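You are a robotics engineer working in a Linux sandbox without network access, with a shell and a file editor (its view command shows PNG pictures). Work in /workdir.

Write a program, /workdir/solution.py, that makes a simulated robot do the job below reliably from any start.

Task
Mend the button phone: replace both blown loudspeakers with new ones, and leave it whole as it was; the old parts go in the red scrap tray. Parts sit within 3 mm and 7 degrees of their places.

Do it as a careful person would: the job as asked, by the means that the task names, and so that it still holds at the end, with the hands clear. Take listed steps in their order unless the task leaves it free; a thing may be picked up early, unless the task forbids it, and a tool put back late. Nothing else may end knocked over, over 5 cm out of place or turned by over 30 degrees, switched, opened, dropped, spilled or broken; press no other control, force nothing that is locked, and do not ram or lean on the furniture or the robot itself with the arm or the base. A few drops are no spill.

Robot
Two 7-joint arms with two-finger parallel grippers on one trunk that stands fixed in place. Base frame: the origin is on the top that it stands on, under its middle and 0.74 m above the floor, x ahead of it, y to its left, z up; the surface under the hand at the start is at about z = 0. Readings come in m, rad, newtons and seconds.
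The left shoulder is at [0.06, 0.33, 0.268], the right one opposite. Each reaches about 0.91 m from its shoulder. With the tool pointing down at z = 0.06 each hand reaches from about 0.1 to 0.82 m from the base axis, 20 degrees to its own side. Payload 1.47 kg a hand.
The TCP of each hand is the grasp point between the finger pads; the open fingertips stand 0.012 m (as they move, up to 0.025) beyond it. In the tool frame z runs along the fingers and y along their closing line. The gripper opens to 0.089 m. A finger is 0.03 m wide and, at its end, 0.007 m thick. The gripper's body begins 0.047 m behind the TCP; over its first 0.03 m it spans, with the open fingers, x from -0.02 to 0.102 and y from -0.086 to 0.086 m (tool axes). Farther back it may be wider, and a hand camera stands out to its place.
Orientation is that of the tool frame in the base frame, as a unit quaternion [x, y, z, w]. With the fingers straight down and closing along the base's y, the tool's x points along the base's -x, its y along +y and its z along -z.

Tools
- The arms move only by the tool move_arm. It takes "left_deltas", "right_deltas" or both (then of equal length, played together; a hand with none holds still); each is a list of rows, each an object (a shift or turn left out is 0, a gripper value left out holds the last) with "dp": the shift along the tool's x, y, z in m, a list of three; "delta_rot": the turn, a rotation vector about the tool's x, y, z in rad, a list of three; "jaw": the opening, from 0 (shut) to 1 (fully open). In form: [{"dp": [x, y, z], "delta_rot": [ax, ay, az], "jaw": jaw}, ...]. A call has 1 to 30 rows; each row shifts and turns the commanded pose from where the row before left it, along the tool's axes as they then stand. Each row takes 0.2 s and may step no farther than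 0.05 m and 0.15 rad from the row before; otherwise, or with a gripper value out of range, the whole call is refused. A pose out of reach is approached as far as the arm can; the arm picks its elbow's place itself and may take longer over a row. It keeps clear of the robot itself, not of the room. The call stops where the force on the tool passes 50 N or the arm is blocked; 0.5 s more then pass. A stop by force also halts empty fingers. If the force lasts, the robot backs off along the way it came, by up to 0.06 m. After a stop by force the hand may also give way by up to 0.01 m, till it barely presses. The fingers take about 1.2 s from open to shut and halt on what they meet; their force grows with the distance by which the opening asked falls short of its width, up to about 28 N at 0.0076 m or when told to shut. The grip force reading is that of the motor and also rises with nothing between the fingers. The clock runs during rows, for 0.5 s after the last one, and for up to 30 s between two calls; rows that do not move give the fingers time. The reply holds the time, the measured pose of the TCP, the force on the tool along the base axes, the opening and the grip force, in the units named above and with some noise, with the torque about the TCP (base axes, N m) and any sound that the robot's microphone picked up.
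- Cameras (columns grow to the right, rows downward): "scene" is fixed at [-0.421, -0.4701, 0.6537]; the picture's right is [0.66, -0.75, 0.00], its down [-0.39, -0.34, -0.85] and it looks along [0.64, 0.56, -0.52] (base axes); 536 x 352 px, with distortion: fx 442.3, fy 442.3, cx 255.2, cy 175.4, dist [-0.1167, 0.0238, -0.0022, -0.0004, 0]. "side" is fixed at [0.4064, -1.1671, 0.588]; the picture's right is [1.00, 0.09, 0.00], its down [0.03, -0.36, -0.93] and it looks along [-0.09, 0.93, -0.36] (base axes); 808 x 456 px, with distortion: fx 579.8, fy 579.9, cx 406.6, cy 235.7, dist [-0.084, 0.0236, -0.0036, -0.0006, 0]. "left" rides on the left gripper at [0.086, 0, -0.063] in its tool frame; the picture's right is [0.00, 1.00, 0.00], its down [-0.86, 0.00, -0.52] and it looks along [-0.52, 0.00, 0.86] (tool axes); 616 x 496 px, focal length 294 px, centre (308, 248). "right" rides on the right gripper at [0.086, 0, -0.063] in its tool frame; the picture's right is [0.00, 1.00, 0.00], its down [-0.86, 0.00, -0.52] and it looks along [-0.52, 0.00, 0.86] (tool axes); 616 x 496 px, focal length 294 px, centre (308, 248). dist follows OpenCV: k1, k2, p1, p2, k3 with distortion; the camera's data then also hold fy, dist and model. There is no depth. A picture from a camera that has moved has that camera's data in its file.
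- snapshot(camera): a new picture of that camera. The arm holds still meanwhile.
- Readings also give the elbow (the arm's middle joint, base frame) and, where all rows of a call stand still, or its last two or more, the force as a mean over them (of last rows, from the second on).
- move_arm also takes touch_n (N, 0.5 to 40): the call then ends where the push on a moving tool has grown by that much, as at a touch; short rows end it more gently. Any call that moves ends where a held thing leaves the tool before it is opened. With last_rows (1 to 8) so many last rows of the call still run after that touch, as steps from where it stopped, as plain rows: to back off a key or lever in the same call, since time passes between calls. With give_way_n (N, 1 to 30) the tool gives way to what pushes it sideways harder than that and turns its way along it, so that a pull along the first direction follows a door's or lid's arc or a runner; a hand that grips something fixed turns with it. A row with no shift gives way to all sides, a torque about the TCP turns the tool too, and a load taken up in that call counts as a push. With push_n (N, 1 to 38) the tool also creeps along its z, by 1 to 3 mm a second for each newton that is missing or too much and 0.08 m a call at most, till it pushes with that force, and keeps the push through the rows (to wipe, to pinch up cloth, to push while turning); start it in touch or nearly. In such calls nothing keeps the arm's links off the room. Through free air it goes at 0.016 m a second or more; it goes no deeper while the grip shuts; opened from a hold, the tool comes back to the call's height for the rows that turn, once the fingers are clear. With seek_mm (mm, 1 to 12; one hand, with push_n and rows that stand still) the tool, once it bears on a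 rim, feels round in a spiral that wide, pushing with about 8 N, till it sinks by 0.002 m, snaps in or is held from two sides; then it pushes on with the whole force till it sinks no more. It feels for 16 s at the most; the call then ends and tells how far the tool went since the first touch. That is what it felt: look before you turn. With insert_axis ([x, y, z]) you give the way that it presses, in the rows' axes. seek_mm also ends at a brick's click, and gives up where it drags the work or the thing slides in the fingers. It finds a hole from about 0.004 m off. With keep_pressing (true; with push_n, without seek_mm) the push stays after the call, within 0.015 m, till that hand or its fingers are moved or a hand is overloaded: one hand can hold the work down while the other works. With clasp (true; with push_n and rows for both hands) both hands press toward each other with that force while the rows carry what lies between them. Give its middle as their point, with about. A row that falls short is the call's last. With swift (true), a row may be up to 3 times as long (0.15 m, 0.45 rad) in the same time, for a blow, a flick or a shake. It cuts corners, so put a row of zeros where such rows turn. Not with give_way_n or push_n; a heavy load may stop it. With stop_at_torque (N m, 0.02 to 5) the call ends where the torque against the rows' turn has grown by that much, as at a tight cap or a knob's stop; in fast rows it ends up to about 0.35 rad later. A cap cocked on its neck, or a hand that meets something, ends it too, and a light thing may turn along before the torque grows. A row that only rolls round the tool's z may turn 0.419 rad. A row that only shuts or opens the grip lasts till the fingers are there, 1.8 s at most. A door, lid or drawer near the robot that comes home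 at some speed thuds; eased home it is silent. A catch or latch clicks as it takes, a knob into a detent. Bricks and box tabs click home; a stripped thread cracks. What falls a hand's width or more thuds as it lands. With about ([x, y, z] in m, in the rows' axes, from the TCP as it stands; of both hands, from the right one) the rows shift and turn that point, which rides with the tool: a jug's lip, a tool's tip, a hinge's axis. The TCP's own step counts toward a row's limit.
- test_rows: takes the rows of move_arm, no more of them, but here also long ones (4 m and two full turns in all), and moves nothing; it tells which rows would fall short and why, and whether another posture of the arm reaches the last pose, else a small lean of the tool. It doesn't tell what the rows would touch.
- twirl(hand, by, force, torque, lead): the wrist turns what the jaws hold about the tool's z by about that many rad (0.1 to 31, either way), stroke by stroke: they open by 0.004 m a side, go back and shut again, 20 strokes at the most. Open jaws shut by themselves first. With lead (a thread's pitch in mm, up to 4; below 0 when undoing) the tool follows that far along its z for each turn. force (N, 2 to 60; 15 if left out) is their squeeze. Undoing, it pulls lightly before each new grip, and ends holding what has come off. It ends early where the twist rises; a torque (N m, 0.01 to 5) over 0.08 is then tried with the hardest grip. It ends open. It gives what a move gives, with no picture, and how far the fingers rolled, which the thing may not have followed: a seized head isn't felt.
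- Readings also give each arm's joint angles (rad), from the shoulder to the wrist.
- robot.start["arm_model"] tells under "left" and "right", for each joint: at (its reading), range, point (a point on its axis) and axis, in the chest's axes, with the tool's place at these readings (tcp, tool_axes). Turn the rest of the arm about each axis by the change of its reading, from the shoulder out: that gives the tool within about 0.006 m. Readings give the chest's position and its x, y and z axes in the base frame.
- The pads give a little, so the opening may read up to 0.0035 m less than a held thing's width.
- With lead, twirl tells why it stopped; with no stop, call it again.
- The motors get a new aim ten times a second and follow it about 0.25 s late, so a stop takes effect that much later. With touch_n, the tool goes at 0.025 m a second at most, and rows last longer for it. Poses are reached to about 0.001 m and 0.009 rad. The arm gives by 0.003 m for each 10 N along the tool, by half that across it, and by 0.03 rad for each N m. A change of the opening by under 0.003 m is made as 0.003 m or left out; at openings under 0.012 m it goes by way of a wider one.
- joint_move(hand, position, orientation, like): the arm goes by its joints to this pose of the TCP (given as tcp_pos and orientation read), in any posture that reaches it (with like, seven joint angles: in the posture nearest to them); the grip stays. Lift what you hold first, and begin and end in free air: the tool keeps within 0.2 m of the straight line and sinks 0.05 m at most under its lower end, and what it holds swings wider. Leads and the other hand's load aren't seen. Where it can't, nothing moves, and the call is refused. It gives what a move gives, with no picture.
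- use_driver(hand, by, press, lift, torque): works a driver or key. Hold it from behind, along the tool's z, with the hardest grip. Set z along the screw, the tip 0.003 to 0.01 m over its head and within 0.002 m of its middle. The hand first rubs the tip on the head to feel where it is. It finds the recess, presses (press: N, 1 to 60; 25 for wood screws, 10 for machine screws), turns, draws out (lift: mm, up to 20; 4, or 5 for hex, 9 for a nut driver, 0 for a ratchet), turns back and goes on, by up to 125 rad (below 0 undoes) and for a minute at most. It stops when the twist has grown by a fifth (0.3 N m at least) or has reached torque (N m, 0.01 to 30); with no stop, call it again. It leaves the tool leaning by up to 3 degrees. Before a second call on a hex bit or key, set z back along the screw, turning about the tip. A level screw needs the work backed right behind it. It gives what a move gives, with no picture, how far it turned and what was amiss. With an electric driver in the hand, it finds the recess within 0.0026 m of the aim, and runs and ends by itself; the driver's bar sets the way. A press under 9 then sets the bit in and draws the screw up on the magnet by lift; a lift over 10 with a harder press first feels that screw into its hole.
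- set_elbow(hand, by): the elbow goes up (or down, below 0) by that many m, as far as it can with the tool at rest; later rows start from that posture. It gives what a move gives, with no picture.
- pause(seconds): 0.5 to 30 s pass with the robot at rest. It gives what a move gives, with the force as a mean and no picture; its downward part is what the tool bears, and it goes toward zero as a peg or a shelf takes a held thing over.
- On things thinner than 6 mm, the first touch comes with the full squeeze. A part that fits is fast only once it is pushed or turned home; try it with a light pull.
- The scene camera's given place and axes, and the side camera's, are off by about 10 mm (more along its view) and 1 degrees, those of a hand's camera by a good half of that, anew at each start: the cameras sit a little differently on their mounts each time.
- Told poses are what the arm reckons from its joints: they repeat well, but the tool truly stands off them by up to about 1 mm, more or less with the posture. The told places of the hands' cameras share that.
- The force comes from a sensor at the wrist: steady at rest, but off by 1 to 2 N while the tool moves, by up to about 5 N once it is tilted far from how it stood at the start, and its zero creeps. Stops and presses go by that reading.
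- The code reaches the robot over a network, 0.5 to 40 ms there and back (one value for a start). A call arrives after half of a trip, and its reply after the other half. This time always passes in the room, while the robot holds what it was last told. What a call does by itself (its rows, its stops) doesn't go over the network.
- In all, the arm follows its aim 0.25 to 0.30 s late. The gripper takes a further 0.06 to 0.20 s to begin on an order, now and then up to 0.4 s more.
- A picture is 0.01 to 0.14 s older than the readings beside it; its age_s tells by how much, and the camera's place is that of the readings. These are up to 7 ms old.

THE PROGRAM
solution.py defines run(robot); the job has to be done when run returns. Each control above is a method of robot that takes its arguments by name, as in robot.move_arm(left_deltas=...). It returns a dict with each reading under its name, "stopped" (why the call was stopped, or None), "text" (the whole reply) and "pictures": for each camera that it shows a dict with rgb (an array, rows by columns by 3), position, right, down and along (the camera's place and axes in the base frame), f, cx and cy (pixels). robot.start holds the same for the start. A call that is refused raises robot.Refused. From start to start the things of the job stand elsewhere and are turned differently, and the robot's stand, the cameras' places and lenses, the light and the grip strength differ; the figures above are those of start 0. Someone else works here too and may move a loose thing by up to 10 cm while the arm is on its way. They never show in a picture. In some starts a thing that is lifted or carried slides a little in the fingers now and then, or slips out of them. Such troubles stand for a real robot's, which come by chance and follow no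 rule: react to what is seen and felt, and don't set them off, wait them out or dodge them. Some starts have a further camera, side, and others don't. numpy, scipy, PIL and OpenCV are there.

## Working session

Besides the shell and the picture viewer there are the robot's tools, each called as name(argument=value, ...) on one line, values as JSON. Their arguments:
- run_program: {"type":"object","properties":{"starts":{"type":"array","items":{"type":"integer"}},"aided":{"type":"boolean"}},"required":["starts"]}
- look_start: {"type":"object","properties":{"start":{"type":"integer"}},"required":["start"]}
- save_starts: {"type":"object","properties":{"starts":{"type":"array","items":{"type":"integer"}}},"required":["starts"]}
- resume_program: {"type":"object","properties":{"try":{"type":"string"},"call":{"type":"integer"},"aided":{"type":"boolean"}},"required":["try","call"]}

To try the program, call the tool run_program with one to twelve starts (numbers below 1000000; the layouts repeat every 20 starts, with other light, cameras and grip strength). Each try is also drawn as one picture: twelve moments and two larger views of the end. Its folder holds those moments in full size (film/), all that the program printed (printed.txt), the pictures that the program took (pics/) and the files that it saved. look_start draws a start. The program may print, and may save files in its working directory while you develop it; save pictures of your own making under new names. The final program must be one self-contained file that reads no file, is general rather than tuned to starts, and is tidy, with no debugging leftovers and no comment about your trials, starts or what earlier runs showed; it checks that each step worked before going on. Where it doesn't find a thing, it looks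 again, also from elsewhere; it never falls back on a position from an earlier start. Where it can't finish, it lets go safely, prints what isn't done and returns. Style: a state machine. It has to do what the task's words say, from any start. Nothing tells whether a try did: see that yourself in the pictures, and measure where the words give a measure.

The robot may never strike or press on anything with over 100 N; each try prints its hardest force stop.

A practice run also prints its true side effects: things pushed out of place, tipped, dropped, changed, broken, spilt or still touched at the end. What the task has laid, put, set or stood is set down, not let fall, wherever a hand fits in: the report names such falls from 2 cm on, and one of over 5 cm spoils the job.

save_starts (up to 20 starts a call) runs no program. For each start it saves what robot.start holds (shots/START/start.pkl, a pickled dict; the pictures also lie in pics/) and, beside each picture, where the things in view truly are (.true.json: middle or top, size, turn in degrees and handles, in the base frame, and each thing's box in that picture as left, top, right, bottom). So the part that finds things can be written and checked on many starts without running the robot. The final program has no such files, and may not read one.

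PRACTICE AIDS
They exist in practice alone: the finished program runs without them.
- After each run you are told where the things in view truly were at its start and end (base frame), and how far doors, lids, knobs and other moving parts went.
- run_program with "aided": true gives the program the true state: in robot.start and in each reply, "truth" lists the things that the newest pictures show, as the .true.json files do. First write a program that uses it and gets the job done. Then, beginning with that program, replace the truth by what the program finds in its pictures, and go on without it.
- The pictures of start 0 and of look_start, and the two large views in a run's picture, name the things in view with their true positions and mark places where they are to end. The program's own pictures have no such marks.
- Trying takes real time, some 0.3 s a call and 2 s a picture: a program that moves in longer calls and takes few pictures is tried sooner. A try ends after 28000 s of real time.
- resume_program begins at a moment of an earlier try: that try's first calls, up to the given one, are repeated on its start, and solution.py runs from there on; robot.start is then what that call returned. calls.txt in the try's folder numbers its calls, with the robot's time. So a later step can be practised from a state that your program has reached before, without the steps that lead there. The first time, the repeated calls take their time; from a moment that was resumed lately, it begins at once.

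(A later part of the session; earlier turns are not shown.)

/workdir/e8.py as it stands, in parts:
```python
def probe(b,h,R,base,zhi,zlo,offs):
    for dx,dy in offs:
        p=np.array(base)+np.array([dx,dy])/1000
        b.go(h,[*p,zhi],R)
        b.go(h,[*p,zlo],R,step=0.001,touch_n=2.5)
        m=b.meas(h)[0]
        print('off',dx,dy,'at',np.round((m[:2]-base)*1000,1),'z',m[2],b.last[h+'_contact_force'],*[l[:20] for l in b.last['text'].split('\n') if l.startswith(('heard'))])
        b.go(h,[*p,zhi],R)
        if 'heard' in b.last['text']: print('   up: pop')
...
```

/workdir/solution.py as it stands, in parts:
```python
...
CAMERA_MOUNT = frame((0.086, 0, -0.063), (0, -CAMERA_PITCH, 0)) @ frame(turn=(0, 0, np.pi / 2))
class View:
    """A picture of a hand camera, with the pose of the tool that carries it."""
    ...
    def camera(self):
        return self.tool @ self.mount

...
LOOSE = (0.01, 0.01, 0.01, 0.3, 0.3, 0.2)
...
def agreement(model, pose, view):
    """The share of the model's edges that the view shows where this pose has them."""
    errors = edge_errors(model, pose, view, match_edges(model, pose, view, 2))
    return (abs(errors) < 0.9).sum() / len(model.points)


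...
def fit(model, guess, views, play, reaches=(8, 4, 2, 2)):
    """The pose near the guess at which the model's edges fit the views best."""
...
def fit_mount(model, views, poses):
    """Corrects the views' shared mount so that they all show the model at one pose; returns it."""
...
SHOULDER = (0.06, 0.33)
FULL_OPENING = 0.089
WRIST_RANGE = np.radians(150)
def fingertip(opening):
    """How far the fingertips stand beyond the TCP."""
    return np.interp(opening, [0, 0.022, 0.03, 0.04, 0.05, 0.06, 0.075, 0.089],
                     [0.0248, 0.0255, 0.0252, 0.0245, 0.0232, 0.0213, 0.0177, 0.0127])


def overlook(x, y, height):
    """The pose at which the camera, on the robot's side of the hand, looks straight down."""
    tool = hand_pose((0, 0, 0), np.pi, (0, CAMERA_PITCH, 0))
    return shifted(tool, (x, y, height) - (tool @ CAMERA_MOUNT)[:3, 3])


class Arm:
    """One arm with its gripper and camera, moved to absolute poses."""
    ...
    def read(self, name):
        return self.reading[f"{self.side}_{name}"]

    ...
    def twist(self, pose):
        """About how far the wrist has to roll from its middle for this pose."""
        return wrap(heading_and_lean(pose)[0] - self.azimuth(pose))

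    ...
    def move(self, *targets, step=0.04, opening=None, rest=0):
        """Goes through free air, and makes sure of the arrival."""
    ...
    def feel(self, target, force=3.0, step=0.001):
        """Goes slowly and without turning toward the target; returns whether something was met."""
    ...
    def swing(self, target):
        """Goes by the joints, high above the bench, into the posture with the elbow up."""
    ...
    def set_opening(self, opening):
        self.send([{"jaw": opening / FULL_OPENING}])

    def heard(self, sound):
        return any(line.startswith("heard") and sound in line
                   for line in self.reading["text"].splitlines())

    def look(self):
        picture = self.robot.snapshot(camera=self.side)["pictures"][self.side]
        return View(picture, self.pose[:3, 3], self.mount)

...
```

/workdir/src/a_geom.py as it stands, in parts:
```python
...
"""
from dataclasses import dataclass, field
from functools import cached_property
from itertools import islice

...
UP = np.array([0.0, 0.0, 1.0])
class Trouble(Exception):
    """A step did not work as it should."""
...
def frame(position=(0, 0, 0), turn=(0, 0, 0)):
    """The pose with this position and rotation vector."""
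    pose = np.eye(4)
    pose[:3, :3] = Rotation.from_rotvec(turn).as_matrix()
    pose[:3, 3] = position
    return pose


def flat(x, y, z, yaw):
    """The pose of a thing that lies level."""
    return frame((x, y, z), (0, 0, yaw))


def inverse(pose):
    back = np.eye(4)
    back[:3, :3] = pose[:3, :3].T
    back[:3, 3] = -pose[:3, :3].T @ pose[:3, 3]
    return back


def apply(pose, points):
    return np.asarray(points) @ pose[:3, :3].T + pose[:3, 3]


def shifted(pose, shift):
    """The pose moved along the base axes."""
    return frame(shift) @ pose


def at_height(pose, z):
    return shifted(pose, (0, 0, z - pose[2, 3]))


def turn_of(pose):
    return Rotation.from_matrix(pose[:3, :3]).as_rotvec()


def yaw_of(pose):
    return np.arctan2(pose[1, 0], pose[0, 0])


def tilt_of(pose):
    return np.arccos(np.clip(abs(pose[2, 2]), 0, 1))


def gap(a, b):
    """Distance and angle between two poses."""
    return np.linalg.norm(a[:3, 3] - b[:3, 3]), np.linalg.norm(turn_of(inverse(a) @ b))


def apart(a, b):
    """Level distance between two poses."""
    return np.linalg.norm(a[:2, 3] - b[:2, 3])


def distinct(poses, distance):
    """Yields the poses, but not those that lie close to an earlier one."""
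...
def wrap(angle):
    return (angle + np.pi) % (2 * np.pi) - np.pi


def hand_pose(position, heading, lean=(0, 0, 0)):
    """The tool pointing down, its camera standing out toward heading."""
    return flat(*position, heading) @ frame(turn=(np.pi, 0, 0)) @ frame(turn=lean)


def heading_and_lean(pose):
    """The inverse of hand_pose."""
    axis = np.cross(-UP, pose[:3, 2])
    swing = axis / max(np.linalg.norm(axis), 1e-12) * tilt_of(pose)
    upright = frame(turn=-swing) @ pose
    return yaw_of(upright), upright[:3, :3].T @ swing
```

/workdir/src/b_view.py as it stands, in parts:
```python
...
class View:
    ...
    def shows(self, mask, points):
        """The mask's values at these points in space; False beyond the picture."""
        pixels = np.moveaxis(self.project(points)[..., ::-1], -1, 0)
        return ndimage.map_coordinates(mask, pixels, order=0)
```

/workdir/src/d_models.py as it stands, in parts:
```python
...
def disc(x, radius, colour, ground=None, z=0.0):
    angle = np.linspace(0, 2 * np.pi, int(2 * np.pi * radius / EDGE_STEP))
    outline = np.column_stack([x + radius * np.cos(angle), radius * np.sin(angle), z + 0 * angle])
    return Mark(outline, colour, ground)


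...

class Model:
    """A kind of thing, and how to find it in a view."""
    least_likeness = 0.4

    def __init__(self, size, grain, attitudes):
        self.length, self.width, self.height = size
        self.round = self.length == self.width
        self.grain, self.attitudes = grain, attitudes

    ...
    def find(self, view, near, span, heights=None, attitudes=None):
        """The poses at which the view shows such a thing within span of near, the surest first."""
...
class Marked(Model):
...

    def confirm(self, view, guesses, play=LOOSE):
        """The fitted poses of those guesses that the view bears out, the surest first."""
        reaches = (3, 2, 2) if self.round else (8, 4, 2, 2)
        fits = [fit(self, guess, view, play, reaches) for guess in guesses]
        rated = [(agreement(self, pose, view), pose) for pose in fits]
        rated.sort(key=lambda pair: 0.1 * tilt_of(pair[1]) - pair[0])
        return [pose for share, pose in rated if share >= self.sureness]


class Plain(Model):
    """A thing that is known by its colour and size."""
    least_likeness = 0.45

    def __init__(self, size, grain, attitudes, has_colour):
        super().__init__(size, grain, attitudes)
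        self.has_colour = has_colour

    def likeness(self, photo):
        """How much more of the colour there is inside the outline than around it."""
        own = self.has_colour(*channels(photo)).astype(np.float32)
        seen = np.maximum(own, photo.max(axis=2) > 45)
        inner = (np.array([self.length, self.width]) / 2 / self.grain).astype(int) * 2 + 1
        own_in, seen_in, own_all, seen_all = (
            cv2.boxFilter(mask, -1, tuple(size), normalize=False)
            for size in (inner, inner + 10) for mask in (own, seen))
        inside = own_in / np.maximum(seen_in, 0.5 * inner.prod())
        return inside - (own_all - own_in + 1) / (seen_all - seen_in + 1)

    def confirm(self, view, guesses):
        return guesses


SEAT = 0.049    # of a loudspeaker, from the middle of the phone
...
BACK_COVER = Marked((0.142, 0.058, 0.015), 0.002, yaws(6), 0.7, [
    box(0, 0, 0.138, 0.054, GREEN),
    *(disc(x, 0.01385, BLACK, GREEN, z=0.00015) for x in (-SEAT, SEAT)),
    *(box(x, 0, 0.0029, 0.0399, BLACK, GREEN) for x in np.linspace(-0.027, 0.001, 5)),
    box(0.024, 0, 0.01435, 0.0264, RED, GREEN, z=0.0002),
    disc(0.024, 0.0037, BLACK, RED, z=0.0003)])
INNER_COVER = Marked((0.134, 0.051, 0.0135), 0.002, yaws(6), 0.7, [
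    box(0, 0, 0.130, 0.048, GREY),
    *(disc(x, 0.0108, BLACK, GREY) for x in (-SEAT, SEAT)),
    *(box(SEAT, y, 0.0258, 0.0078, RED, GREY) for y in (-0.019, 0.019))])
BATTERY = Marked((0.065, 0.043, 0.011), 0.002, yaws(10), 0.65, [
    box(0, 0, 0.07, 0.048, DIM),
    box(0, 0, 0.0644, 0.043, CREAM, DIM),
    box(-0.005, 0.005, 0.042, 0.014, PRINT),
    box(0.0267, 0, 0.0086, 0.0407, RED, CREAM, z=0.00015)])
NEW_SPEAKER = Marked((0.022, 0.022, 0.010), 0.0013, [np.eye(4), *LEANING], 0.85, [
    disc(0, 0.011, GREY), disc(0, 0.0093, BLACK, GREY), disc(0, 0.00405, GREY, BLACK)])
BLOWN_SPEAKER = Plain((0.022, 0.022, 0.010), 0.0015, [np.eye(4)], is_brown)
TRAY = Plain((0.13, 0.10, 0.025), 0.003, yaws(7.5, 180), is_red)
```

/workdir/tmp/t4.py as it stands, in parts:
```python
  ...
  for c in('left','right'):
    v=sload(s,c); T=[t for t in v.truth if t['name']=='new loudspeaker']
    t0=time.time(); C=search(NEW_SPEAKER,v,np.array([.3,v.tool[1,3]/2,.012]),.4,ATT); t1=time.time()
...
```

```bash
cd /workdir; python - <<'E'
s=open('src/d_models.py').read()
a=s.index('    def confirm(self, view, guesses, play=LOOSE)'); b=s.index('class Plain')
s=s[:a]+'''    def confirm(self, view, guesses, play=LOOSE):
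        """The fitted poses of those guesses that the view bears out, the surest first."""
        reaches = (3, 2, 2) if self.round else (8, 4, 2, 2)
        fits = [fit(self, guess, view, play, reaches) for guess in guesses]
        if self.round:
            fits = [fit(self, flatter_twin(pose, view), view, play, (2,)) for pose in fits]
        rated = [(agreement(self, pose, view), pose) for pose in fits]
        rated.sort(key=lambda pair: -pair[0])
        return [pose for share, pose in rated if share >= self.sureness]


'''+s[b:]
s=s.replace('''class Model:''','''def flatter_twin(pose, view):
    """A disc looks the same at two tilts; this is the pose with the smaller one."""
    sight = view.camera[:3, 3] - pose[:3, 3]
    twin = pose @ frame(turn=np.pi * pose[:3, :3].T @ sight / np.linalg.norm(sight))
    return twin @ frame(turn=(0, 0, np.pi)) if twin[2, 2] > pose[2, 2] else pose


class Model:''')
open('src/d_models.py','w').write(s)
E
cat > src/f_bench.py <<'E'
# ---------------------------------------------------------------- the bench

POST_RADIUS, BASE_RADIUS = 0.05, 0.07


def rectangle(x_range, y_range, step):
    """Points that fill a level rectangle about the origin."""
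    xs, ys = (np.linspace(low, high, int((high - low) / step) + 2)
              for low, high in (x_range, y_range))
    return np.array([(x, y, 0) for x in xs for y in ys])


class Bench:
    """A map of where the bench is bare, and of how far the nearest tall thing is."""
    CELL, CORNER, SHAPE = 0.004, np.array([-0.1, -0.7]), (220, 350)

    def __init__(self, views):
        self.views = views
        spots = np.dstack(np.indices(self.SHAPE)) * self.CELL + self.CORNER
        self.points = np.dstack([spots, np.zeros(self.SHAPE)])
        self.bare, bench, pale = (
            np.any([view.shows(getattr(view, mask), self.points) for view in views], axis=0)
            for mask in ("bare", "bench", "pale"))
        tall = ndimage.binary_opening(pale & ~bench, np.ones((9, 9)))
        tall = ndimage.binary_closing(tall, np.ones((15, 15)))
        for y, radius in ((0, POST_RADIUS), (SHOULDER[1], BASE_RADIUS), (-SHOULDER[1], BASE_RADIUS)):
            tall |= np.linalg.norm(spots - (SHOULDER[0] if y else 0, y), axis=2) < radius
        self.room = self.CELL * (ndimage.distance_transform_edt(~tall)
                                 - ndimage.distance_transform_edt(tall))

    def room_at(self, points):
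        """How far these points are from tall things; below 0 within their outline."""
        cells = (np.atleast_2d(points)[:, :2] - self.CORNER) / self.CELL
        return ndimage.map_coordinates(self.room, cells.T, order=1, mode="nearest")

    def covered(self, pose, length, width):
        """The cells under a rectangle."""
        local = abs(apply(inverse(flat(*pose[:2, 3], 0, yaw_of(pose))), self.points))
        return (local[..., 0] < length / 2) & (local[..., 1] < width / 2)

    def bare_places(self, length, width, yaw, taken):
        """The points about which such a rectangle covers only bare bench that isn't taken."""
        middle = self.points[self.SHAPE[0] // 2, self.SHAPE[1] // 2]
        footprint = self.covered(flat(*middle, yaw), length, width).astype(np.float32)
        blocked = (~self.bare | taken).astype(np.float32)
        return self.points[cv2.filter2D(blocked, -1, footprint) < 0.5]
E
cat > src/g_job.py <<'E'
# ---------------------------------------------------------------- the job

ASIDE, SCRAP, HOME = "lay aside", "scrap", "fit"
HIGH, HOVER = 0.36, 0.105       # heights of the TCP: above the leaflet, above all parts
CARRY = 0.052                   # height of the underside of a carried part
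CLOSED_TOP, TRAY_FLOOR = 0.0457, 0.004
LOOKOUTS = ((0.29, 0.18), (0.38, 0.05), (0.24, 0.02), (0.36, 0.32))     # on either side
LOOKOUT_HEIGHT = 0.45
PATIENCE = 7                    # troubles in one step before the job is given up
PRESS_LIMIT = 46.0
UPSIDE_DOWN = frame(turn=(np.pi, 0, 0))
PROBES = np.array([(0, 0), (0, 0), (1, 0), (-1, 0), (0, 1), (0, -1), (2, 0), (-2, 0),
                   (1, 1), (-1, -1), (1, -1), (-1, 1)]) * 0.0008
FINGERPRINTS = np.vstack([rectangle((-0.017, 0.017), span, 0.002)
                          for span in ((0.016, 0.029), (-0.029, -0.016))])
HAND = rectangle((-0.03, 0.105), (-0.09, 0.09), 0.03)


@dataclass(frozen=True)
class Kind:
    """How a kind of part is gripped and fitted."""
    model: Model
    sunk: float             # its top in the phone, below the top of the closed phone
    bite: float             # how far the fingertips reach below its top
    rim: float              # how much too high it may stand when it misses its place
    slack: float            # how much too high it may stand when it has found its place
    handle: float = 0.0     # where along its length it is gripped
    catch: float = None     # where it is pressed to snap in, below its top


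COVER = Kind(BACK_COVER, sunk=0.0, bite=0.011, rim=0.011, slack=0.003, catch=0.0)
INNER = Kind(INNER_COVER, sunk=0.0037, bite=0.0085, rim=0.01, slack=0.0028, handle=SEAT,
             catch=0.011)
CELL = Kind(BATTERY, sunk=0.004, bite=0.007, rim=0.011, slack=0.0013)
NEW = Kind(NEW_SPEAKER, sunk=0.0076, bite=0.0058, rim=0.003, slack=0.0013)
BLOWN = Kind(BLOWN_SPEAKER, sunk=0.0076, bite=0.0058, rim=0.003, slack=0.0013)


@dataclass(eq=False)
class Part:
    name: str
    kind: Kind
    home: np.ndarray        # its place in the phone
    pose: np.ndarray        # where it was last seen or put

    @property
    def model(self):
        return self.kind.model

    @property
    def at_home(self):
        return gap(self.pose, self.home)[0] < 0.004


@dataclass
class Step:
    goal: str
    part: Part
    arm: Arm
    troubles: int = 0
    failed: list = field(default_factory=list)      # tool poses that came to nothing


class Job:
    """The state machine.  Each state is a method that returns the next state."""

    def __init__(self, robot):
        self.robot = robot
        self.arms = [Arm(robot, "left"), Arm(robot, "right")]
        self.main = self.arm = None     # the arm that works on the phone; the one now at work
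        self.phone = self.tray = self.bench = None
        self.parts, self.steps, self.troubles = [], [], 0
        self.in_hand = None             # pose of the held part in the tool frame
        self.view = None

    def run(self):
        state = self.survey
        while state:
            try:
                state = state()
            except (Trouble, self.robot.Refused) as trouble:
                print(f"{state.__name__}: {trouble}")
                state = self.after_trouble()

    @property
    def step(self):
        return self.steps[0]

    @property
    def part(self):
        return self.step.part

    # ------------------------------------------------------------ states

    def survey(self):
        """Finds the phone, the tray and the new loudspeakers from above."""
        self.arm, views, speakers = None, [], []
        for arm in self.arms:
            arm.move(at_height(arm.aim, HIGH), opening=FULL_OPENING)
        for arm in sorted(self.arms, key=lambda arm: arm.sign * arm.aim[1, 3]):
            self.go_to_lookout(arm, LOOKOUTS[0])
        for lookout in LOOKOUTS:
            for arm in self.arms:
                if lookout != LOOKOUTS[0]:
                    self.take_over(arm)
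                    self.go_to_lookout(arm, lookout)
                view = arm.look()
                views.append(view)
                if self.phone is None:
                    self.phone = first(BACK_COVER.find(view, view.camera, 0.45, [CLOSED_TOP]))
                if self.tray is None:
                    self.tray = first(TRAY.find(view, view.camera, 0.45, [TRAY.height / 2]))
                found = NEW_SPEAKER.find(view, view.camera, 0.45, [0.012])
                speakers = list(distinct(speakers + on_bench(view, found), 0.035))
            if self.phone is not None and self.tray is not None and len(speakers) >= 2:
                self.bench = Bench(views)
                self.main = self.arms[0] if self.phone[1, 3] > 0 else self.arms[1]
                return partial(self.plan, speakers[:2])
        raise Trouble("the phone, the tray or a new loudspeaker is not to be seen")

    def plan(self, speakers):
        """Measures the phone, and lists the steps."""
        self.take_over(self.main)
        self.phone = self.calibrate(self.phone)

        def part(name, kind, along=0.0, pose=None):
            home = self.phone @ frame((along, 0, -kind.sunk))
            return Part(name, kind, home, home if pose is None else pose)

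        layers = [part("back cover", COVER), part("battery", CELL), part("inner cover", INNER)]
        blown = [part("blown loudspeaker", BLOWN, along) for along in (SEAT, -SEAT)]
        new = [part("new loudspeaker", NEW, along, pose)
               for along, pose in zip((SEAT, -SEAT), speakers)]
        self.parts = layers + blown + new
        self.steps = [Step(goal, part, self.main)
                      for goal, parts in ((ASIDE, layers), (SCRAP, blown), (HOME, new + layers[::-1]))
                      for part in parts]
        return self.locate

    def locate(self):
        """Looks at the part from close above, and seeks it if it has gone."""
        part = self.part
        self.take_over(self.step.arm)
        if not self.arm.calibrated:
            self.calibrate(self.parts[0].pose)
        for _ in range(4):
            above = first(pose for pose in self.grips() if self.can_grip(pose))
            if above is None:
                return self.change_hands
            expected = part.pose
            self.hover(expected, heading_and_lean(above))
            seen = self.recognise(part, self.view)
            part.pose = self.seek(part) if seen is None else seen
            if seen is not None and apart(seen, expected) < 0.025:
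                return self.grip
        raise Trouble(f"the {part.name} is not where it seemed to be")

    def change_hands(self):
        """Leaves a part that this arm cannot reach to the other one."""
        step = self.step
        if step.arm is not self.main:
            self.steps.pop(0)
            raise Trouble(f"neither hand reaches the {step.part.name}")
        self.steps.insert(0, Step(ASIDE, step.part, self.other(step.arm)))
        return self.locate

    def grip(self):
        """Takes the part and lifts it."""
        part, arm = self.part, self.arm
        grip = first(pose for pose in self.grips(self.view) if self.can_grip(pose))
        if grip is None:
            return self.change_hands
        self.step.failed.append(grip)
        arm.move(at_height(grip, max(HOVER, grip[2, 3] + 0.03)),
                 shifted(grip, (part.kind.bite + 0.012) * UP), opening=part.model.width + 0.012)
        if arm.feel(grip, force=4, step=0.003):
            if arm.pose[2, 3] - grip[2, 3] > part.kind.bite - 0.0035:
                raise Trouble(f"the fingers met something beside the {part.name}")
            arm.move(shifted(arm.aim, 0.001 * UP))
        arm.set_opening(0)
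        if not self.fingers_on(part):
            raise Trouble(f"the fingers missed the {part.name}")
        self.step.failed.pop()
        self.in_hand = self.centred(part, inverse(arm.pose) @ part.pose)
        arm.move(shifted(arm.aim, 0.016 * UP), step=0.004)
        self.carry(part.pose)
        askew = part.model.round and max(tilt_of(part.pose), tilt_of(grip)) > 0.2
        if askew and self.step.goal == HOME:
            return self.grip_anew
        return self.delivery

    def delivery(self):
        return {ASIDE: self.lay_aside, SCRAP: self.scrap, HOME: self.insert}[self.step.goal]

    def grip_anew(self):
        """Has the held part laid down flat, to be taken again from there."""
        if self.step.goal != ASIDE:
            self.steps.insert(0, Step(ASIDE, self.part, self.arm))
        return self.lay_aside

    def lay_aside(self):
        place = first(pose for pose in self.free_places() if self.can_put(pose))
        if place is None:
            raise Trouble(f"there is no room for the {self.part.name}")
        self.step.failed.append(place)
        self.carry(place)
        self.look_at_grip()
        self.set_down(place)
        return self.next_step

    def scrap(self):
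        for _ in range(4):
            place = first(pose for pose in self.tray_places() if self.can_put(pose))
            if place is None:
                self.step.arm = self.other(self.arm)
                self.steps.insert(0, Step(ASIDE, self.part, self.arm))
                return self.lay_aside
            self.carry(place)
            expected, self.tray = self.tray, self.find_tray()
            if apart(expected, self.tray) < 0.008:
                self.step.failed.append(place)
                self.set_down(place)
                return self.next_step
        raise Trouble("the tray is not where it seemed to be")

    def insert(self):
        """Lowers the part into its place by feel, and lets go."""
        part, arm = self.part, self.arm
        home = self.turned_for_reach(part.home) if part.model.round else part.home
        self.carry(home)
        for count, offset in enumerate(PROBES):
            if count % 4 == 0:
                self.look_at_grip()
                if tilt_of(self.in_hand) > 0.15 or self.depth_of_bite() < 0.003:
                    self.step.troubles += 1
                    return self.grip_anew
            target = home @ frame((*offset, 0)) @ inverse(self.in_hand)
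            clear = shifted(target, (part.kind.rim + 0.002) * UP)
            arm.move(clear, step=0.01)
            met = arm.feel(shifted(target, -0.004 * UP))
            self.check_grip()
            if met and (arm.pose @ self.in_hand)[2, 3] - home[2, 3] < part.kind.slack:
                part.pose = part.home
                self.let_go()
                return self.inspect if part.kind.catch is None else self.press
            arm.move(clear, step=0.01)
        raise Trouble(f"the {part.name} does not go into its place")

    def press(self):
        """Presses a cover in its middle with the fingertips till it snaps in."""
        part, arm = self.part, self.arm
        if not self.lies_at_home(part.kind.slack):
            raise Trouble(f"the {part.name} lies askew on the phone")
        down = hand_pose(part.home[:3, 3], heading_and_lean(arm.aim)[0])
        down = shifted(down, (fingertip(0.02) - part.kind.catch) * UP)
        arm.move(shifted(down, 0.03 * UP), shifted(down, 0.007 * UP), opening=0.02, rest=3)
        rest = arm.read("contact_force")[2]
        for force in (15, 28, 38, PRESS_LIMIT):
            more = force - (arm.read("contact_force")[2] - rest)
            if more > 1:
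                arm.feel(shifted(down, -0.02 * UP), force=more, step=0.0008)
                if arm.heard("snap"):
                    break
        arm.move(shifted(down, 0.02 * UP), step=0.01)
        return self.inspect

    def inspect(self):
        if not self.lies_at_home(0.001):
            raise Trouble(f"the {self.part.name} is not home")
        return self.next_step

    def next_step(self):
        step = self.steps.pop(0)
        print(f"done: {step.goal} the {step.part.name}")
        return self.locate if self.steps else self.withdraw

    def after_trouble(self):
        counter = self.step if self.steps else self
        counter.troubles += 1
        if counter.troubles > PATIENCE:
            return self.give_up
        return self.recover if self.steps else self.survey

    def recover(self):
        """Gets the hand free, and takes the step up again."""
        arm = self.arm
        if self.in_hand is not None:
            self.part.pose = arm.pose @ self.in_hand
            if self.fingers_on(self.part):
                self.carry(self.part.pose)
                return self.grip_anew
            self.in_hand = None
            self.part.pose = flat(*self.part.pose[:2, 3], self.part.model.height,
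                                  yaw_of(self.part.pose))
        self.rise()
        return self.locate

    def give_up(self):
        """Sets down what is held, and tells what is left."""
        for step in self.steps:
            print(f"NOT DONE: {step.goal} the {step.part.name}")
        if not self.steps:
            print("NOT DONE: the phone was not opened")
        with suppress(Trouble, self.robot.Refused):
            if self.in_hand is not None:
                self.arm.feel(at_height(self.arm.aim, 0.015), step=0.002)
                self.let_go()
        return self.withdraw

    def withdraw(self):
        with suppress(Trouble, self.robot.Refused):
            if self.arm:
                self.arm.move(at_height(self.arm.aim, max(self.arm.aim[2, 3], 0.25)))
        return None

    # ------------------------------------------------------------ moving about

    def other(self, arm):
        return self.arms[arm is self.arms[0]]

    def go_to_lookout(self, arm, lookout):
        arm.move(at_height(arm.aim, max(arm.aim[2, 3], HIGH)), opening=FULL_OPENING)
        arm.swing(overlook(lookout[0], arm.sign * lookout[1], LOOKOUT_HEIGHT))

    def take_over(self, arm):
        """Gives this arm the bench; the other one waits high up on its own side."""
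        if arm is self.arm:
            return
        idle = self.other(arm)
        busy = [pose for pose in (self.phone, self.tray) if pose is not None]
        for azimuth, radius in ((0, 0.3), (0.3, 0.35), (0.6, 0.38)):
            azimuth *= idle.sign
            spot = idle.shoulder + radius * np.array([np.cos(azimuth), np.sin(azimuth)])
            rest = hand_pose((*spot, HIGH), azimuth - idle.sign * 2.3)
            if all(apart(rest, pose) > 0.33 for pose in busy):
                break
        idle.move(at_height(idle.aim, HIGH))
        idle.swing(rest)
        self.arm = arm
        arm.move(at_height(arm.aim, HIGH))
        arm.swing(hand_pose((0.3, arm.sign * 0.08, HIGH), -arm.sign * np.pi / 2))

    def route(self, target):
        """The way to a pose: first up, then across, then down."""
        height = max(self.arm.aim[2, 3], target[2, 3])
        if self.in_hand is None:
            height = max(height, HOVER)
        return at_height(self.arm.aim, height), at_height(target, height), target

    def rise(self):
        self.arm.move(at_height(self.arm.aim, max(self.arm.aim[2, 3], HOVER)))

    def hover(self, pose, attitude):
        """Looks at a pose from close above, with this heading and lean of the tool."""
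        above = hand_pose(pose[:3, 3], *attitude) @ frame((0, 0, -0.07))
        above = at_height(above, max(above[2, 3], 0.09))
        self.arm.move(*self.route(above), opening=0.07, rest=1)
        self.view = self.arm.look()

    def holding_pose(self, place, height=None):
        """The tool's pose at which the held part is at this place, its underside at height."""
        model = self.part.model
        level = flat(*place[:3, 3], yaw_of(place))
        held = self.in_hand
        if model.round or tilt_of(held) > 0.15:
            held = UPSIDE_DOWN @ flat(*(UPSIDE_DOWN @ held)[:3, 3], yaw_of(UPSIDE_DOWN @ held))
        if height is not None:
            level = at_height(level, height + model.height)
        return level @ inverse(held)

    def carry(self, place):
        self.arm.move(*self.route(self.holding_pose(place, CARRY)), step=0.03, rest=1)
        self.check_grip()

    def set_down(self, place):
        """Lowers the held part till it stands, and lets go."""
        part, arm = self.part, self.arm
        target = self.holding_pose(place)
        droop = part.model.length / 2 * np.sin(tilt_of(target @ self.in_hand))
        met = (arm.feel(shifted(target, (droop + 0.004) * UP), force=4, step=0.004)
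               or arm.feel(shifted(target, -0.006 * UP)))
        self.check_grip()
        if not met or arm.pose[2, 3] - target[2, 3] > droop + 0.005:
            raise Trouble(f"the {part.name} found no ground to stand on")
        part.pose = place
        self.let_go()

    def let_go(self):
        self.arm.move(shifted(self.arm.aim, 0.0005 * UP))
        self.arm.set_opening(min(self.arm.opening + 0.012, FULL_OPENING))
        self.in_hand = None
        self.rise()

    # ------------------------------------------------------------ choosing poses

    def grips(self, view=None):
        """Tool poses for gripping the part, the most promising first."""
        part, arm, kind = self.part, self.arm, self.part.kind
        back = frame((0, 0, -fingertip(part.model.width)))
        if part.at_home or not part.model.round:
            pose = part.pose if tilt_of(part.pose) > 0.05 else flat(*part.pose[:3, 3], yaw_of(part.pose))
            grips = [pose @ frame((kind.handle, 0, -kind.bite), (0, 0, turn)) @ UPSIDE_DOWN @ back
                     for turn in (0, np.pi)]
            return sorted(grips, key=lambda grip: abs(arm.twist(grip)))
        middle = apply(part.pose, (0, 0, -part.model.height / 2))
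        spot = np.append(middle[:2], part.pose[2, 3] - kind.bite)
        grips = [hand_pose(spot + 0.005 * abs(pitch) * UP, heading, (0, pitch, 0)) @ back
                 for heading in np.radians(np.arange(0, 360, 15)) for pitch in (0, -0.25, 0.25)]
        grips = [grip for grip in grips if abs(arm.twist(grip)) < WRIST_RANGE
                 and (grip[:2, 3] - spot[:2]) @ (spot[:2] - arm.shoulder) >= 0]
        return self.varied(sorted(grips, key=lambda grip: self.awkwardness(grip, view)))

    def awkwardness(self, grip, view):
        """How badly this grip on a loudspeaker suits the things around it and the arm."""
        part, arm = self.part, self.arm
        heading = heading_and_lean(grip)[0]
        ground = flat(*part.pose[:2, 3], part.pose[2, 3] - part.model.height, heading)
        crowding = max(0.02 - self.bench.room_at(apply(ground, HAND)).min(), 0) / 0.04
        cost = crowding ** 2 + 0.15 * abs(arm.twist(grip) - arm.twist(arm.aim)) + 4 * tilt_of(grip)
        cost += 2 * sum(gap(grip, failed)[1] < 0.4 for failed in self.step.failed)
        if view is not None and tilt_of(part.pose) > 0.2:
            cost += 6 * abs(grip[:3, 1] @ part.pose[:3, 2])
        elif view is not None:
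            cost += 6 * (1 - view.shows(view.bare, apply(ground, FINGERPRINTS)).mean())
        return cost

    @staticmethod
    def varied(poses):
        """The first few poses that differ well from each other."""
        kept = []
        for pose in poses:
            if all(gap(pose, other)[1] > (0.6 if abs(tilt_of(pose) - tilt_of(other)) < 0.1 else 0)
                   for other in kept):
                kept.append(pose)
        return kept[:14]

    def can_grip(self, grip):
        return self.arm.reaches(*self.route(grip))

    def can_put(self, place):
        return self.arm.reaches(*self.route(self.holding_pose(place, CARRY)),
                                self.holding_pose(place))

    def turned_for_reach(self, place):
        """Of a place and its half turn, the one that twists the wrist less."""
        return min((place, place @ flat(0, 0, 0, np.pi)),
                   key=lambda pose: abs(self.arm.twist(self.holding_pose(pose))))

    def free_places(self):
        """Places on the bare bench for the held part, the handiest first."""
        model, bench = self.part.model, self.bench
        taken = np.zeros(bench.SHAPE, bool)
        for other in self.parts:
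            if other is not self.part:
                taken |= bench.covered(other.pose, other.model.length + 0.02, other.model.width + 0.02)
        taken |= bench.covered(self.tray, TRAY.length + 0.02, TRAY.width + 0.02)
        for failed in self.step.failed:
            taken |= bench.covered(failed, 0.06, 0.06)
        rated = []
        for turn in (0, np.pi / 2, -np.pi / 2):
            yaw = yaw_of(self.phone) + turn
            points = bench.bare_places(max(model.length + 0.024, 0.07), model.width + 0.046, yaw, taken)
            hand = points + self.part.kind.handle * np.array([np.cos(yaw), np.sin(yaw), 0])
            fair = bench.room_at(hand) > 0.09
            for arm in self.arms:
                distance = np.linalg.norm(hand[:, :2] - arm.shoulder, axis=1)
                fair &= (distance > 0.23) & (distance < (0.65 if arm in (self.arm, self.main) else 2))
            cost = np.linalg.norm(points[:, :2] - self.phone[:2, 3], axis=1) + 0.06 * abs(turn)
            rated += [(c, *point[:2], yaw) for c, point in zip(cost[fair], points[fair])]
        places = (flat(x, y, model.height, yaw) for _, x, y, yaw in sorted(rated))
        clear = (place for place in places if bench.room_at(
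            np.linspace(self.phone[:3, 3], place[:3, 3], 12)).min() > 0.05)
        for place in islice(distinct(clear, 0.04), 12):
            yield self.turned_for_reach(place) if model.round else place

    def tray_places(self):
        """Places on the tray's floor for the held loudspeaker, the handiest first."""
        floor = at_height(self.tray, TRAY_FLOOR + self.part.model.height)
        others = [part.pose for part in self.parts if part.kind is BLOWN and part is not self.part]
        places = [floor @ frame((x, y, 0)) for y in (0, 0.012, -0.012) for x in (0.022, -0.022)]
        places = [place for place in places if all(apart(place, other) > 0.036 for other in others)
                  and all(apart(place, failed) > 0.005 for failed in self.step.failed)]
        return [self.turned_for_reach(place @ flat(0, 0, 0, turn))
                for turn in (0, np.pi / 2) for place in places]

    # ------------------------------------------------------------ looking and feeling

    def calibrate(self, cover):
        """Measures how the camera sits on the hand by views of the back cover; returns its pose."""
        arm, views, poses = self.arm, [], []
        heading = min((yaw_of(cover), yaw_of(cover) + np.pi),
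                      key=lambda heading: abs(wrap(heading - arm.azimuth(cover))))
        for along, roll, pitch in ((0, 0, 0), (0, 1.1, 0), (0, -1.1, 0), (0, 0, 0.45),
                                   (0.03, 0, 0), (-0.03, 0, 0)):
            target = hand_pose(cover[:3, 3], heading + roll, (0, pitch, 0)) @ frame((along, 0, -0.075))
            if abs(arm.twist(target)) > WRIST_RANGE or not arm.reaches(*self.route(target)):
                continue
            arm.move(*self.route(target), opening=FULL_OPENING, rest=1)
            view = arm.look()
            near = [flat(0, 0, 0, yaw_of(cover) + turn) for turn in (-0.07, 0, 0.07)]
            pose = first(BACK_COVER.find(view, cover, 0.05, list(cover[2, 3] + 0.007 * np.arange(-2, 3)), near))
            if pose is not None:
                views.append(view)
                poses.append(pose)
                cover = flat(*pose[:2, 3], cover[2, 3], yaw_of(pose))
        if len(views) < 4:
            raise Trouble("the back cover could not be seen from enough sides")
        arm.calibrated = True
        pose = fit_mount(BACK_COVER, views, poses)
        return flat(*pose[:3, 3], yaw_of(pose))

    def recognise(self, part, view, span=0.13):
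        """The part's pose if the view shows it within span of where it was, or None."""
        model = part.model
        if part.kind is BLOWN and part.at_home:
            return part.home
        found = model.confirm(view, [part.pose])
        if not found or part.kind is BLOWN:
            heights = [model.height + ground for ground in (0, 0.008, 0.018, 0.03)]
            found = model.find(view, part.pose, span, heights)
        twins = [other.pose for other in self.parts if other.kind is part.kind and other is not part]
        found = [pose for pose in found if all(apart(pose, twin) > 0.015 for twin in twins)]
        return min(found, key=lambda pose: apart(pose, part.pose), default=None)

    def overviews(self, near):
        """Yields views from above: first over a pose, then from the lookouts."""
        arm = self.arm
        for height in (0.25, 0.35):
            above = at_height(arm.aim, height)
            if arm.reaches(*self.route(above)):
                arm.move(*self.route(above), rest=1)
                yield arm.look()
        for x, y in LOOKOUTS:
            for side in (1, -1):
                self.go_to_lookout(arm, (x, side * min(y, 0.15)))
                yield arm.look()

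    def seek(self, part):
        for view in self.overviews(part.pose):
            pose = self.recognise(part, view, 0.3)
            if pose is not None:
                return pose
        raise Trouble(f"the {part.name} is not to be seen")

    def find_tray(self):
        for view in chain([self.arm.look()], self.overviews(self.tray)):
            pose = first(TRAY.find(view, self.tray, 0.15))
            if pose is not None:
                return pose
        raise Trouble("the tray is not to be seen")

    def lies_at_home(self, slack):
        part = self.part
        self.hover(part.home, (heading_and_lean(self.arm.aim)[0], (0, 0, 0)))
        pose = first(part.model.confirm(self.view, [part.home]))
        if pose is None:
            return False
        off = inverse(part.home) @ pose
        part.pose = pose
        return np.linalg.norm(off[:2, 3]) < 0.0015 and off[2, 3] < slack

    def fingers_on(self, part):
        return abs(self.arm.opening - part.model.width) < 0.004

    def check_grip(self):
        if not self.fingers_on(self.part):
            raise Trouble(f"the {self.part.name} has slipped out")

    @staticmethod
    def centred(part, in_hand):
        """The pose in the hand after the fingers have squared the part between them."""
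        held = UPSIDE_DOWN @ in_hand
        pitch = np.arctan2(held[0, 2], held[2, 2])
        turn = 0 if part.model.round or held[0, 0] > 0 else np.pi
        return UPSIDE_DOWN @ frame((held[0, 3], 0, held[2, 3]), (0, pitch, 0)) @ flat(0, 0, 0, turn)

    def depth_of_bite(self):
        top = apply(self.in_hand, (self.part.kind.handle, 0, 0))
        return fingertip(self.arm.opening) - top[2]

    def look_at_grip(self):
        """Measures how the held part sits between the fingers."""
        if self.part.kind is BLOWN:
            return
        model, view = self.part.model, self.arm.look()
        held = view.tool @ self.in_hand
        pose = first(model.confirm(view, [held], GRIPPED))
        if pose is None:
            handle = frame((self.part.kind.handle, 0, 0))
            guesses = [held @ handle @ frame((x, 0, z), (0, pitch, 0)) @ inverse(handle)
                       for x in np.arange(-0.009, 0.01, 0.003) for z in (0, -0.003)
                       for pitch in (0, -0.15, 0.15)]
            pose = first(model.confirm(view, guesses, GRIPPED))
        if pose is not None:
            self.in_hand = inverse(view.tool) @ pose


def first(items):
    return next(iter(items), None)


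def on_bench(view, poses):
    """Those of the poses that the view shows with bench around them."""
    ring = disc(0, 0.024, None).outline
    return [pose for pose in poses if view.shows(view.bench, pose[:3, 3] + ring).mean() > 0.45]


def run(robot):
    Job(robot).run()
E
sed -i 's/^from functools import cached_property/from functools import cached_property, partial/; s/^from itertools import islice/from itertools import chain, islice/; s/^from dataclasses import dataclass, field/from contextlib import suppress\nfrom dataclasses import dataclass, field/' src/a_geom.py
sed -i 's/print(f"{state.__name__}: {trouble}")/print(f"trouble: {trouble}")/' src/g_job.py
cat > dev_hooks.py <<'E'

# ---- development only
import pickle as _pk, time as _time
np.set_printoptions(suppress=True,linewidth=200,precision=1)
_n=[0]; _J=[None]; _T=[None]
_print=print
def print(*a):
    with open('log.txt','a') as f: _print(*a,file=f)
def _sh(p): return np.r_[p[:3,3]*1e3,np.degrees(turn_of(flat(0,0,0,-yaw_of(p))@p)[:2]),np.degrees(yaw_of(p))]
def _look(self):
    r=self.robot.snapshot(camera=self.side); picture=r["pictures"][self.side]
    _n[0]+=1; J=_J[0]
    ok,buf=cv2.imencode('.png',np.asarray(picture['rgb'])[:,:,::-1])
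    d={'pic':{k:v for k,v in picture.items() if k!='rgb'},'png':buf,'pose':self.pose,'mount':self.mount.copy(),'opening':self.opening,'side':self.side,'truth':r.get('truth'),
       'in_hand':J.in_hand,'part':J.steps[0].part.name if J.steps else None,'ppose':J.steps[0].part.pose if J.steps else None,'phone':J.phone}
    _pk.dump(d,open('v%03d.pkl'%_n[0],'wb'))
    tr=[(t['centre'],t['yaw'],t['tilt']) for t in r.get('truth') or [] if J.steps and J.part.name in t['name'] and 'centre' in t]
    print(f'      look v{_n[0]:03d}',tr or '')
    return View(picture,self.pose[:3,3],self.mount)
Arm.look=_look
_send=Arm.send
def _s(self,rows,**o):
    r=_send(self,rows,**o); t=self.reading['text']
    ex=[l[:160] for l in t.split('\n') if l.startswith('heard') or 'reach' in l]
    if r or ex or o: print('      ',self.reading['t'],o or '',(r or '')[:110],ex or '',self.pose[:3,3]*1e3,self.read('contact_force'),self.opening)
    return r
Arm.send=_s
_reach=Arm.reaches
def _r(self,*t):
    ok=_reach(self,*t)
    if not ok: print('      no reach',self.side,t[-1][:3,3]*1e3,round(np.degrees(heading_and_lean(t[-1])[0])),round(tilt_of(t[-1]),2))
    return ok
Arm.reaches=_r
def _wrap(name,after=None):
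    f=getattr(Job,name)
    def g(self,*a,**k):
        _J[0]=self
        if after is None: print(f"{(self.arm or self.arms[0]).reading['t']:.0f}s {name}",self.part.name if self.steps else '',self.arm.side if self.arm else '')
        r=f(self,*a,**k)
        if after: print('   ',name,after(self,r,*a))
        return r
    setattr(Job,name,g)
for _k in 'survey plan locate change_hands grip grip_anew lay_aside scrap insert press inspect recover give_up withdraw seek'.split(): _wrap(_k)
_wrap('calibrate',lambda s,r,*a:(_sh(r),_sh(inverse(CAMERA_MOUNT)@s.arm.mount)))
_wrap('recognise',lambda s,r,*a:None if r is None else (_sh(r),'home' if s.part.at_home else '',_sh(inverse(s.part.home)@r) if s.part.at_home else ''))
_wrap('look_at_grip',lambda s,r,*a:_sh(UPSIDE_DOWN@s.in_hand))
_wrap('find_tray',lambda s,r,*a:_sh(r))
_wrap('lies_at_home',lambda s,r,*a:(r,_sh(inverse(s.part.home)@s.part.pose)))
_wrap('set_down',lambda s,r,*a:_sh(a[0]))
_cg=Job.check_grip
def _c(self):
    if self.arm.reading['stopped'] and self.step.goal==HOME: print('       off home',_sh(inverse(self.part.home)@self.arm.pose@self.in_hand))
    _cg(self)
Job.check_grip=_c
def run(robot):
    J=Job(robot); t0=_time.time()
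    try: J.run()
    finally:
        L=open('log.txt').read().split('\n')
        _print(f"real {_time.time()-t0:.0f}s; done {sum(l.startswith('done') for l in L)};",[l[:90] for l in L if l.startswith(('trouble','NOT'))][:12])
E
cat > mk.sh <<'E'
#!/bin/sh
cd /workdir
python - "$@" <<'P'
import glob,sys
s='\n\n'.join(open(f).read().rstrip('\n')+'\n' for f in sorted(glob.glob('src/[a-z]_*.py')))
for extra in sys.argv[1:]: s+=open(extra).read()
open('solution.py','w').write(s); compile(s,'solution.py','exec'); print(len(s.split('\n')),'lines')
P
E
chmod +x mk.sh; ./mk.sh dev_hooks.py; python -c "exec(open('/workdir/solution.py').read())"
```

```text
1304 lines
```

run_program(starts=[0], aided=true)

```text
start 0: the program ran to its end; ended at 542 s after 465 calls; force stops 0; side effects: none; picture: runs/015_start0/film.png
truly, at the start (base frame, m): new loudspeaker middle [0.077, -0.058, 0.005], turned 178.0 degrees; new loudspeaker middle [0.397, 0.078, 0.005], turned 174.0 degrees; button phone body middle [0.275, 0.16, 0.024], turned -90.0 degrees; green back cover middle [0.275, 0.16, 0.038], turned -90.0 degrees; red scrap tray top [0.275, -0.225, 0.004], turned -90.0 degrees; spares board middle [0.275, -0.06, 0.004], turned -90.0 degrees; button phone leaflet middle [0.638, 0.102, 0.133], turned -96.0 degrees; red scrap tray middle [0.275, -0.225, 0.013], turned -90.0 degrees
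truly, at the end (base frame, m): new loudspeaker middle [0.275, 0.111, 0.033], turned 148.0 degrees; new loudspeaker middle [0.275, 0.208, 0.033], turned -170.0 degrees; button phone body middle [0.275, 0.16, 0.024], turned -90.0 degrees; green back cover middle [0.275, 0.16, 0.038], turned -90.0 degrees; blown loudspeaker middle [0.281, -0.203, 0.009], turned -90.0 degrees; red scrap tray top [0.275, -0.225, 0.004], turned -90.0 degrees; spares board middle [0.275, -0.06, 0.004], turned -90.0 degrees; button phone leaflet middle [0.638, 0.102, 0.133], turned -96.0 degrees; mug middle [0.69, -0.46, 0.048], turned 50.0 degrees
real 1583s; done 14; ['trouble: the new loudspeaker does not go into its place', 'trouble: the new loudspeaker does not go into its place', 'trouble: the new loudspeaker does not go into its place', 'trouble: the new loudspeaker does not go into its place']
```

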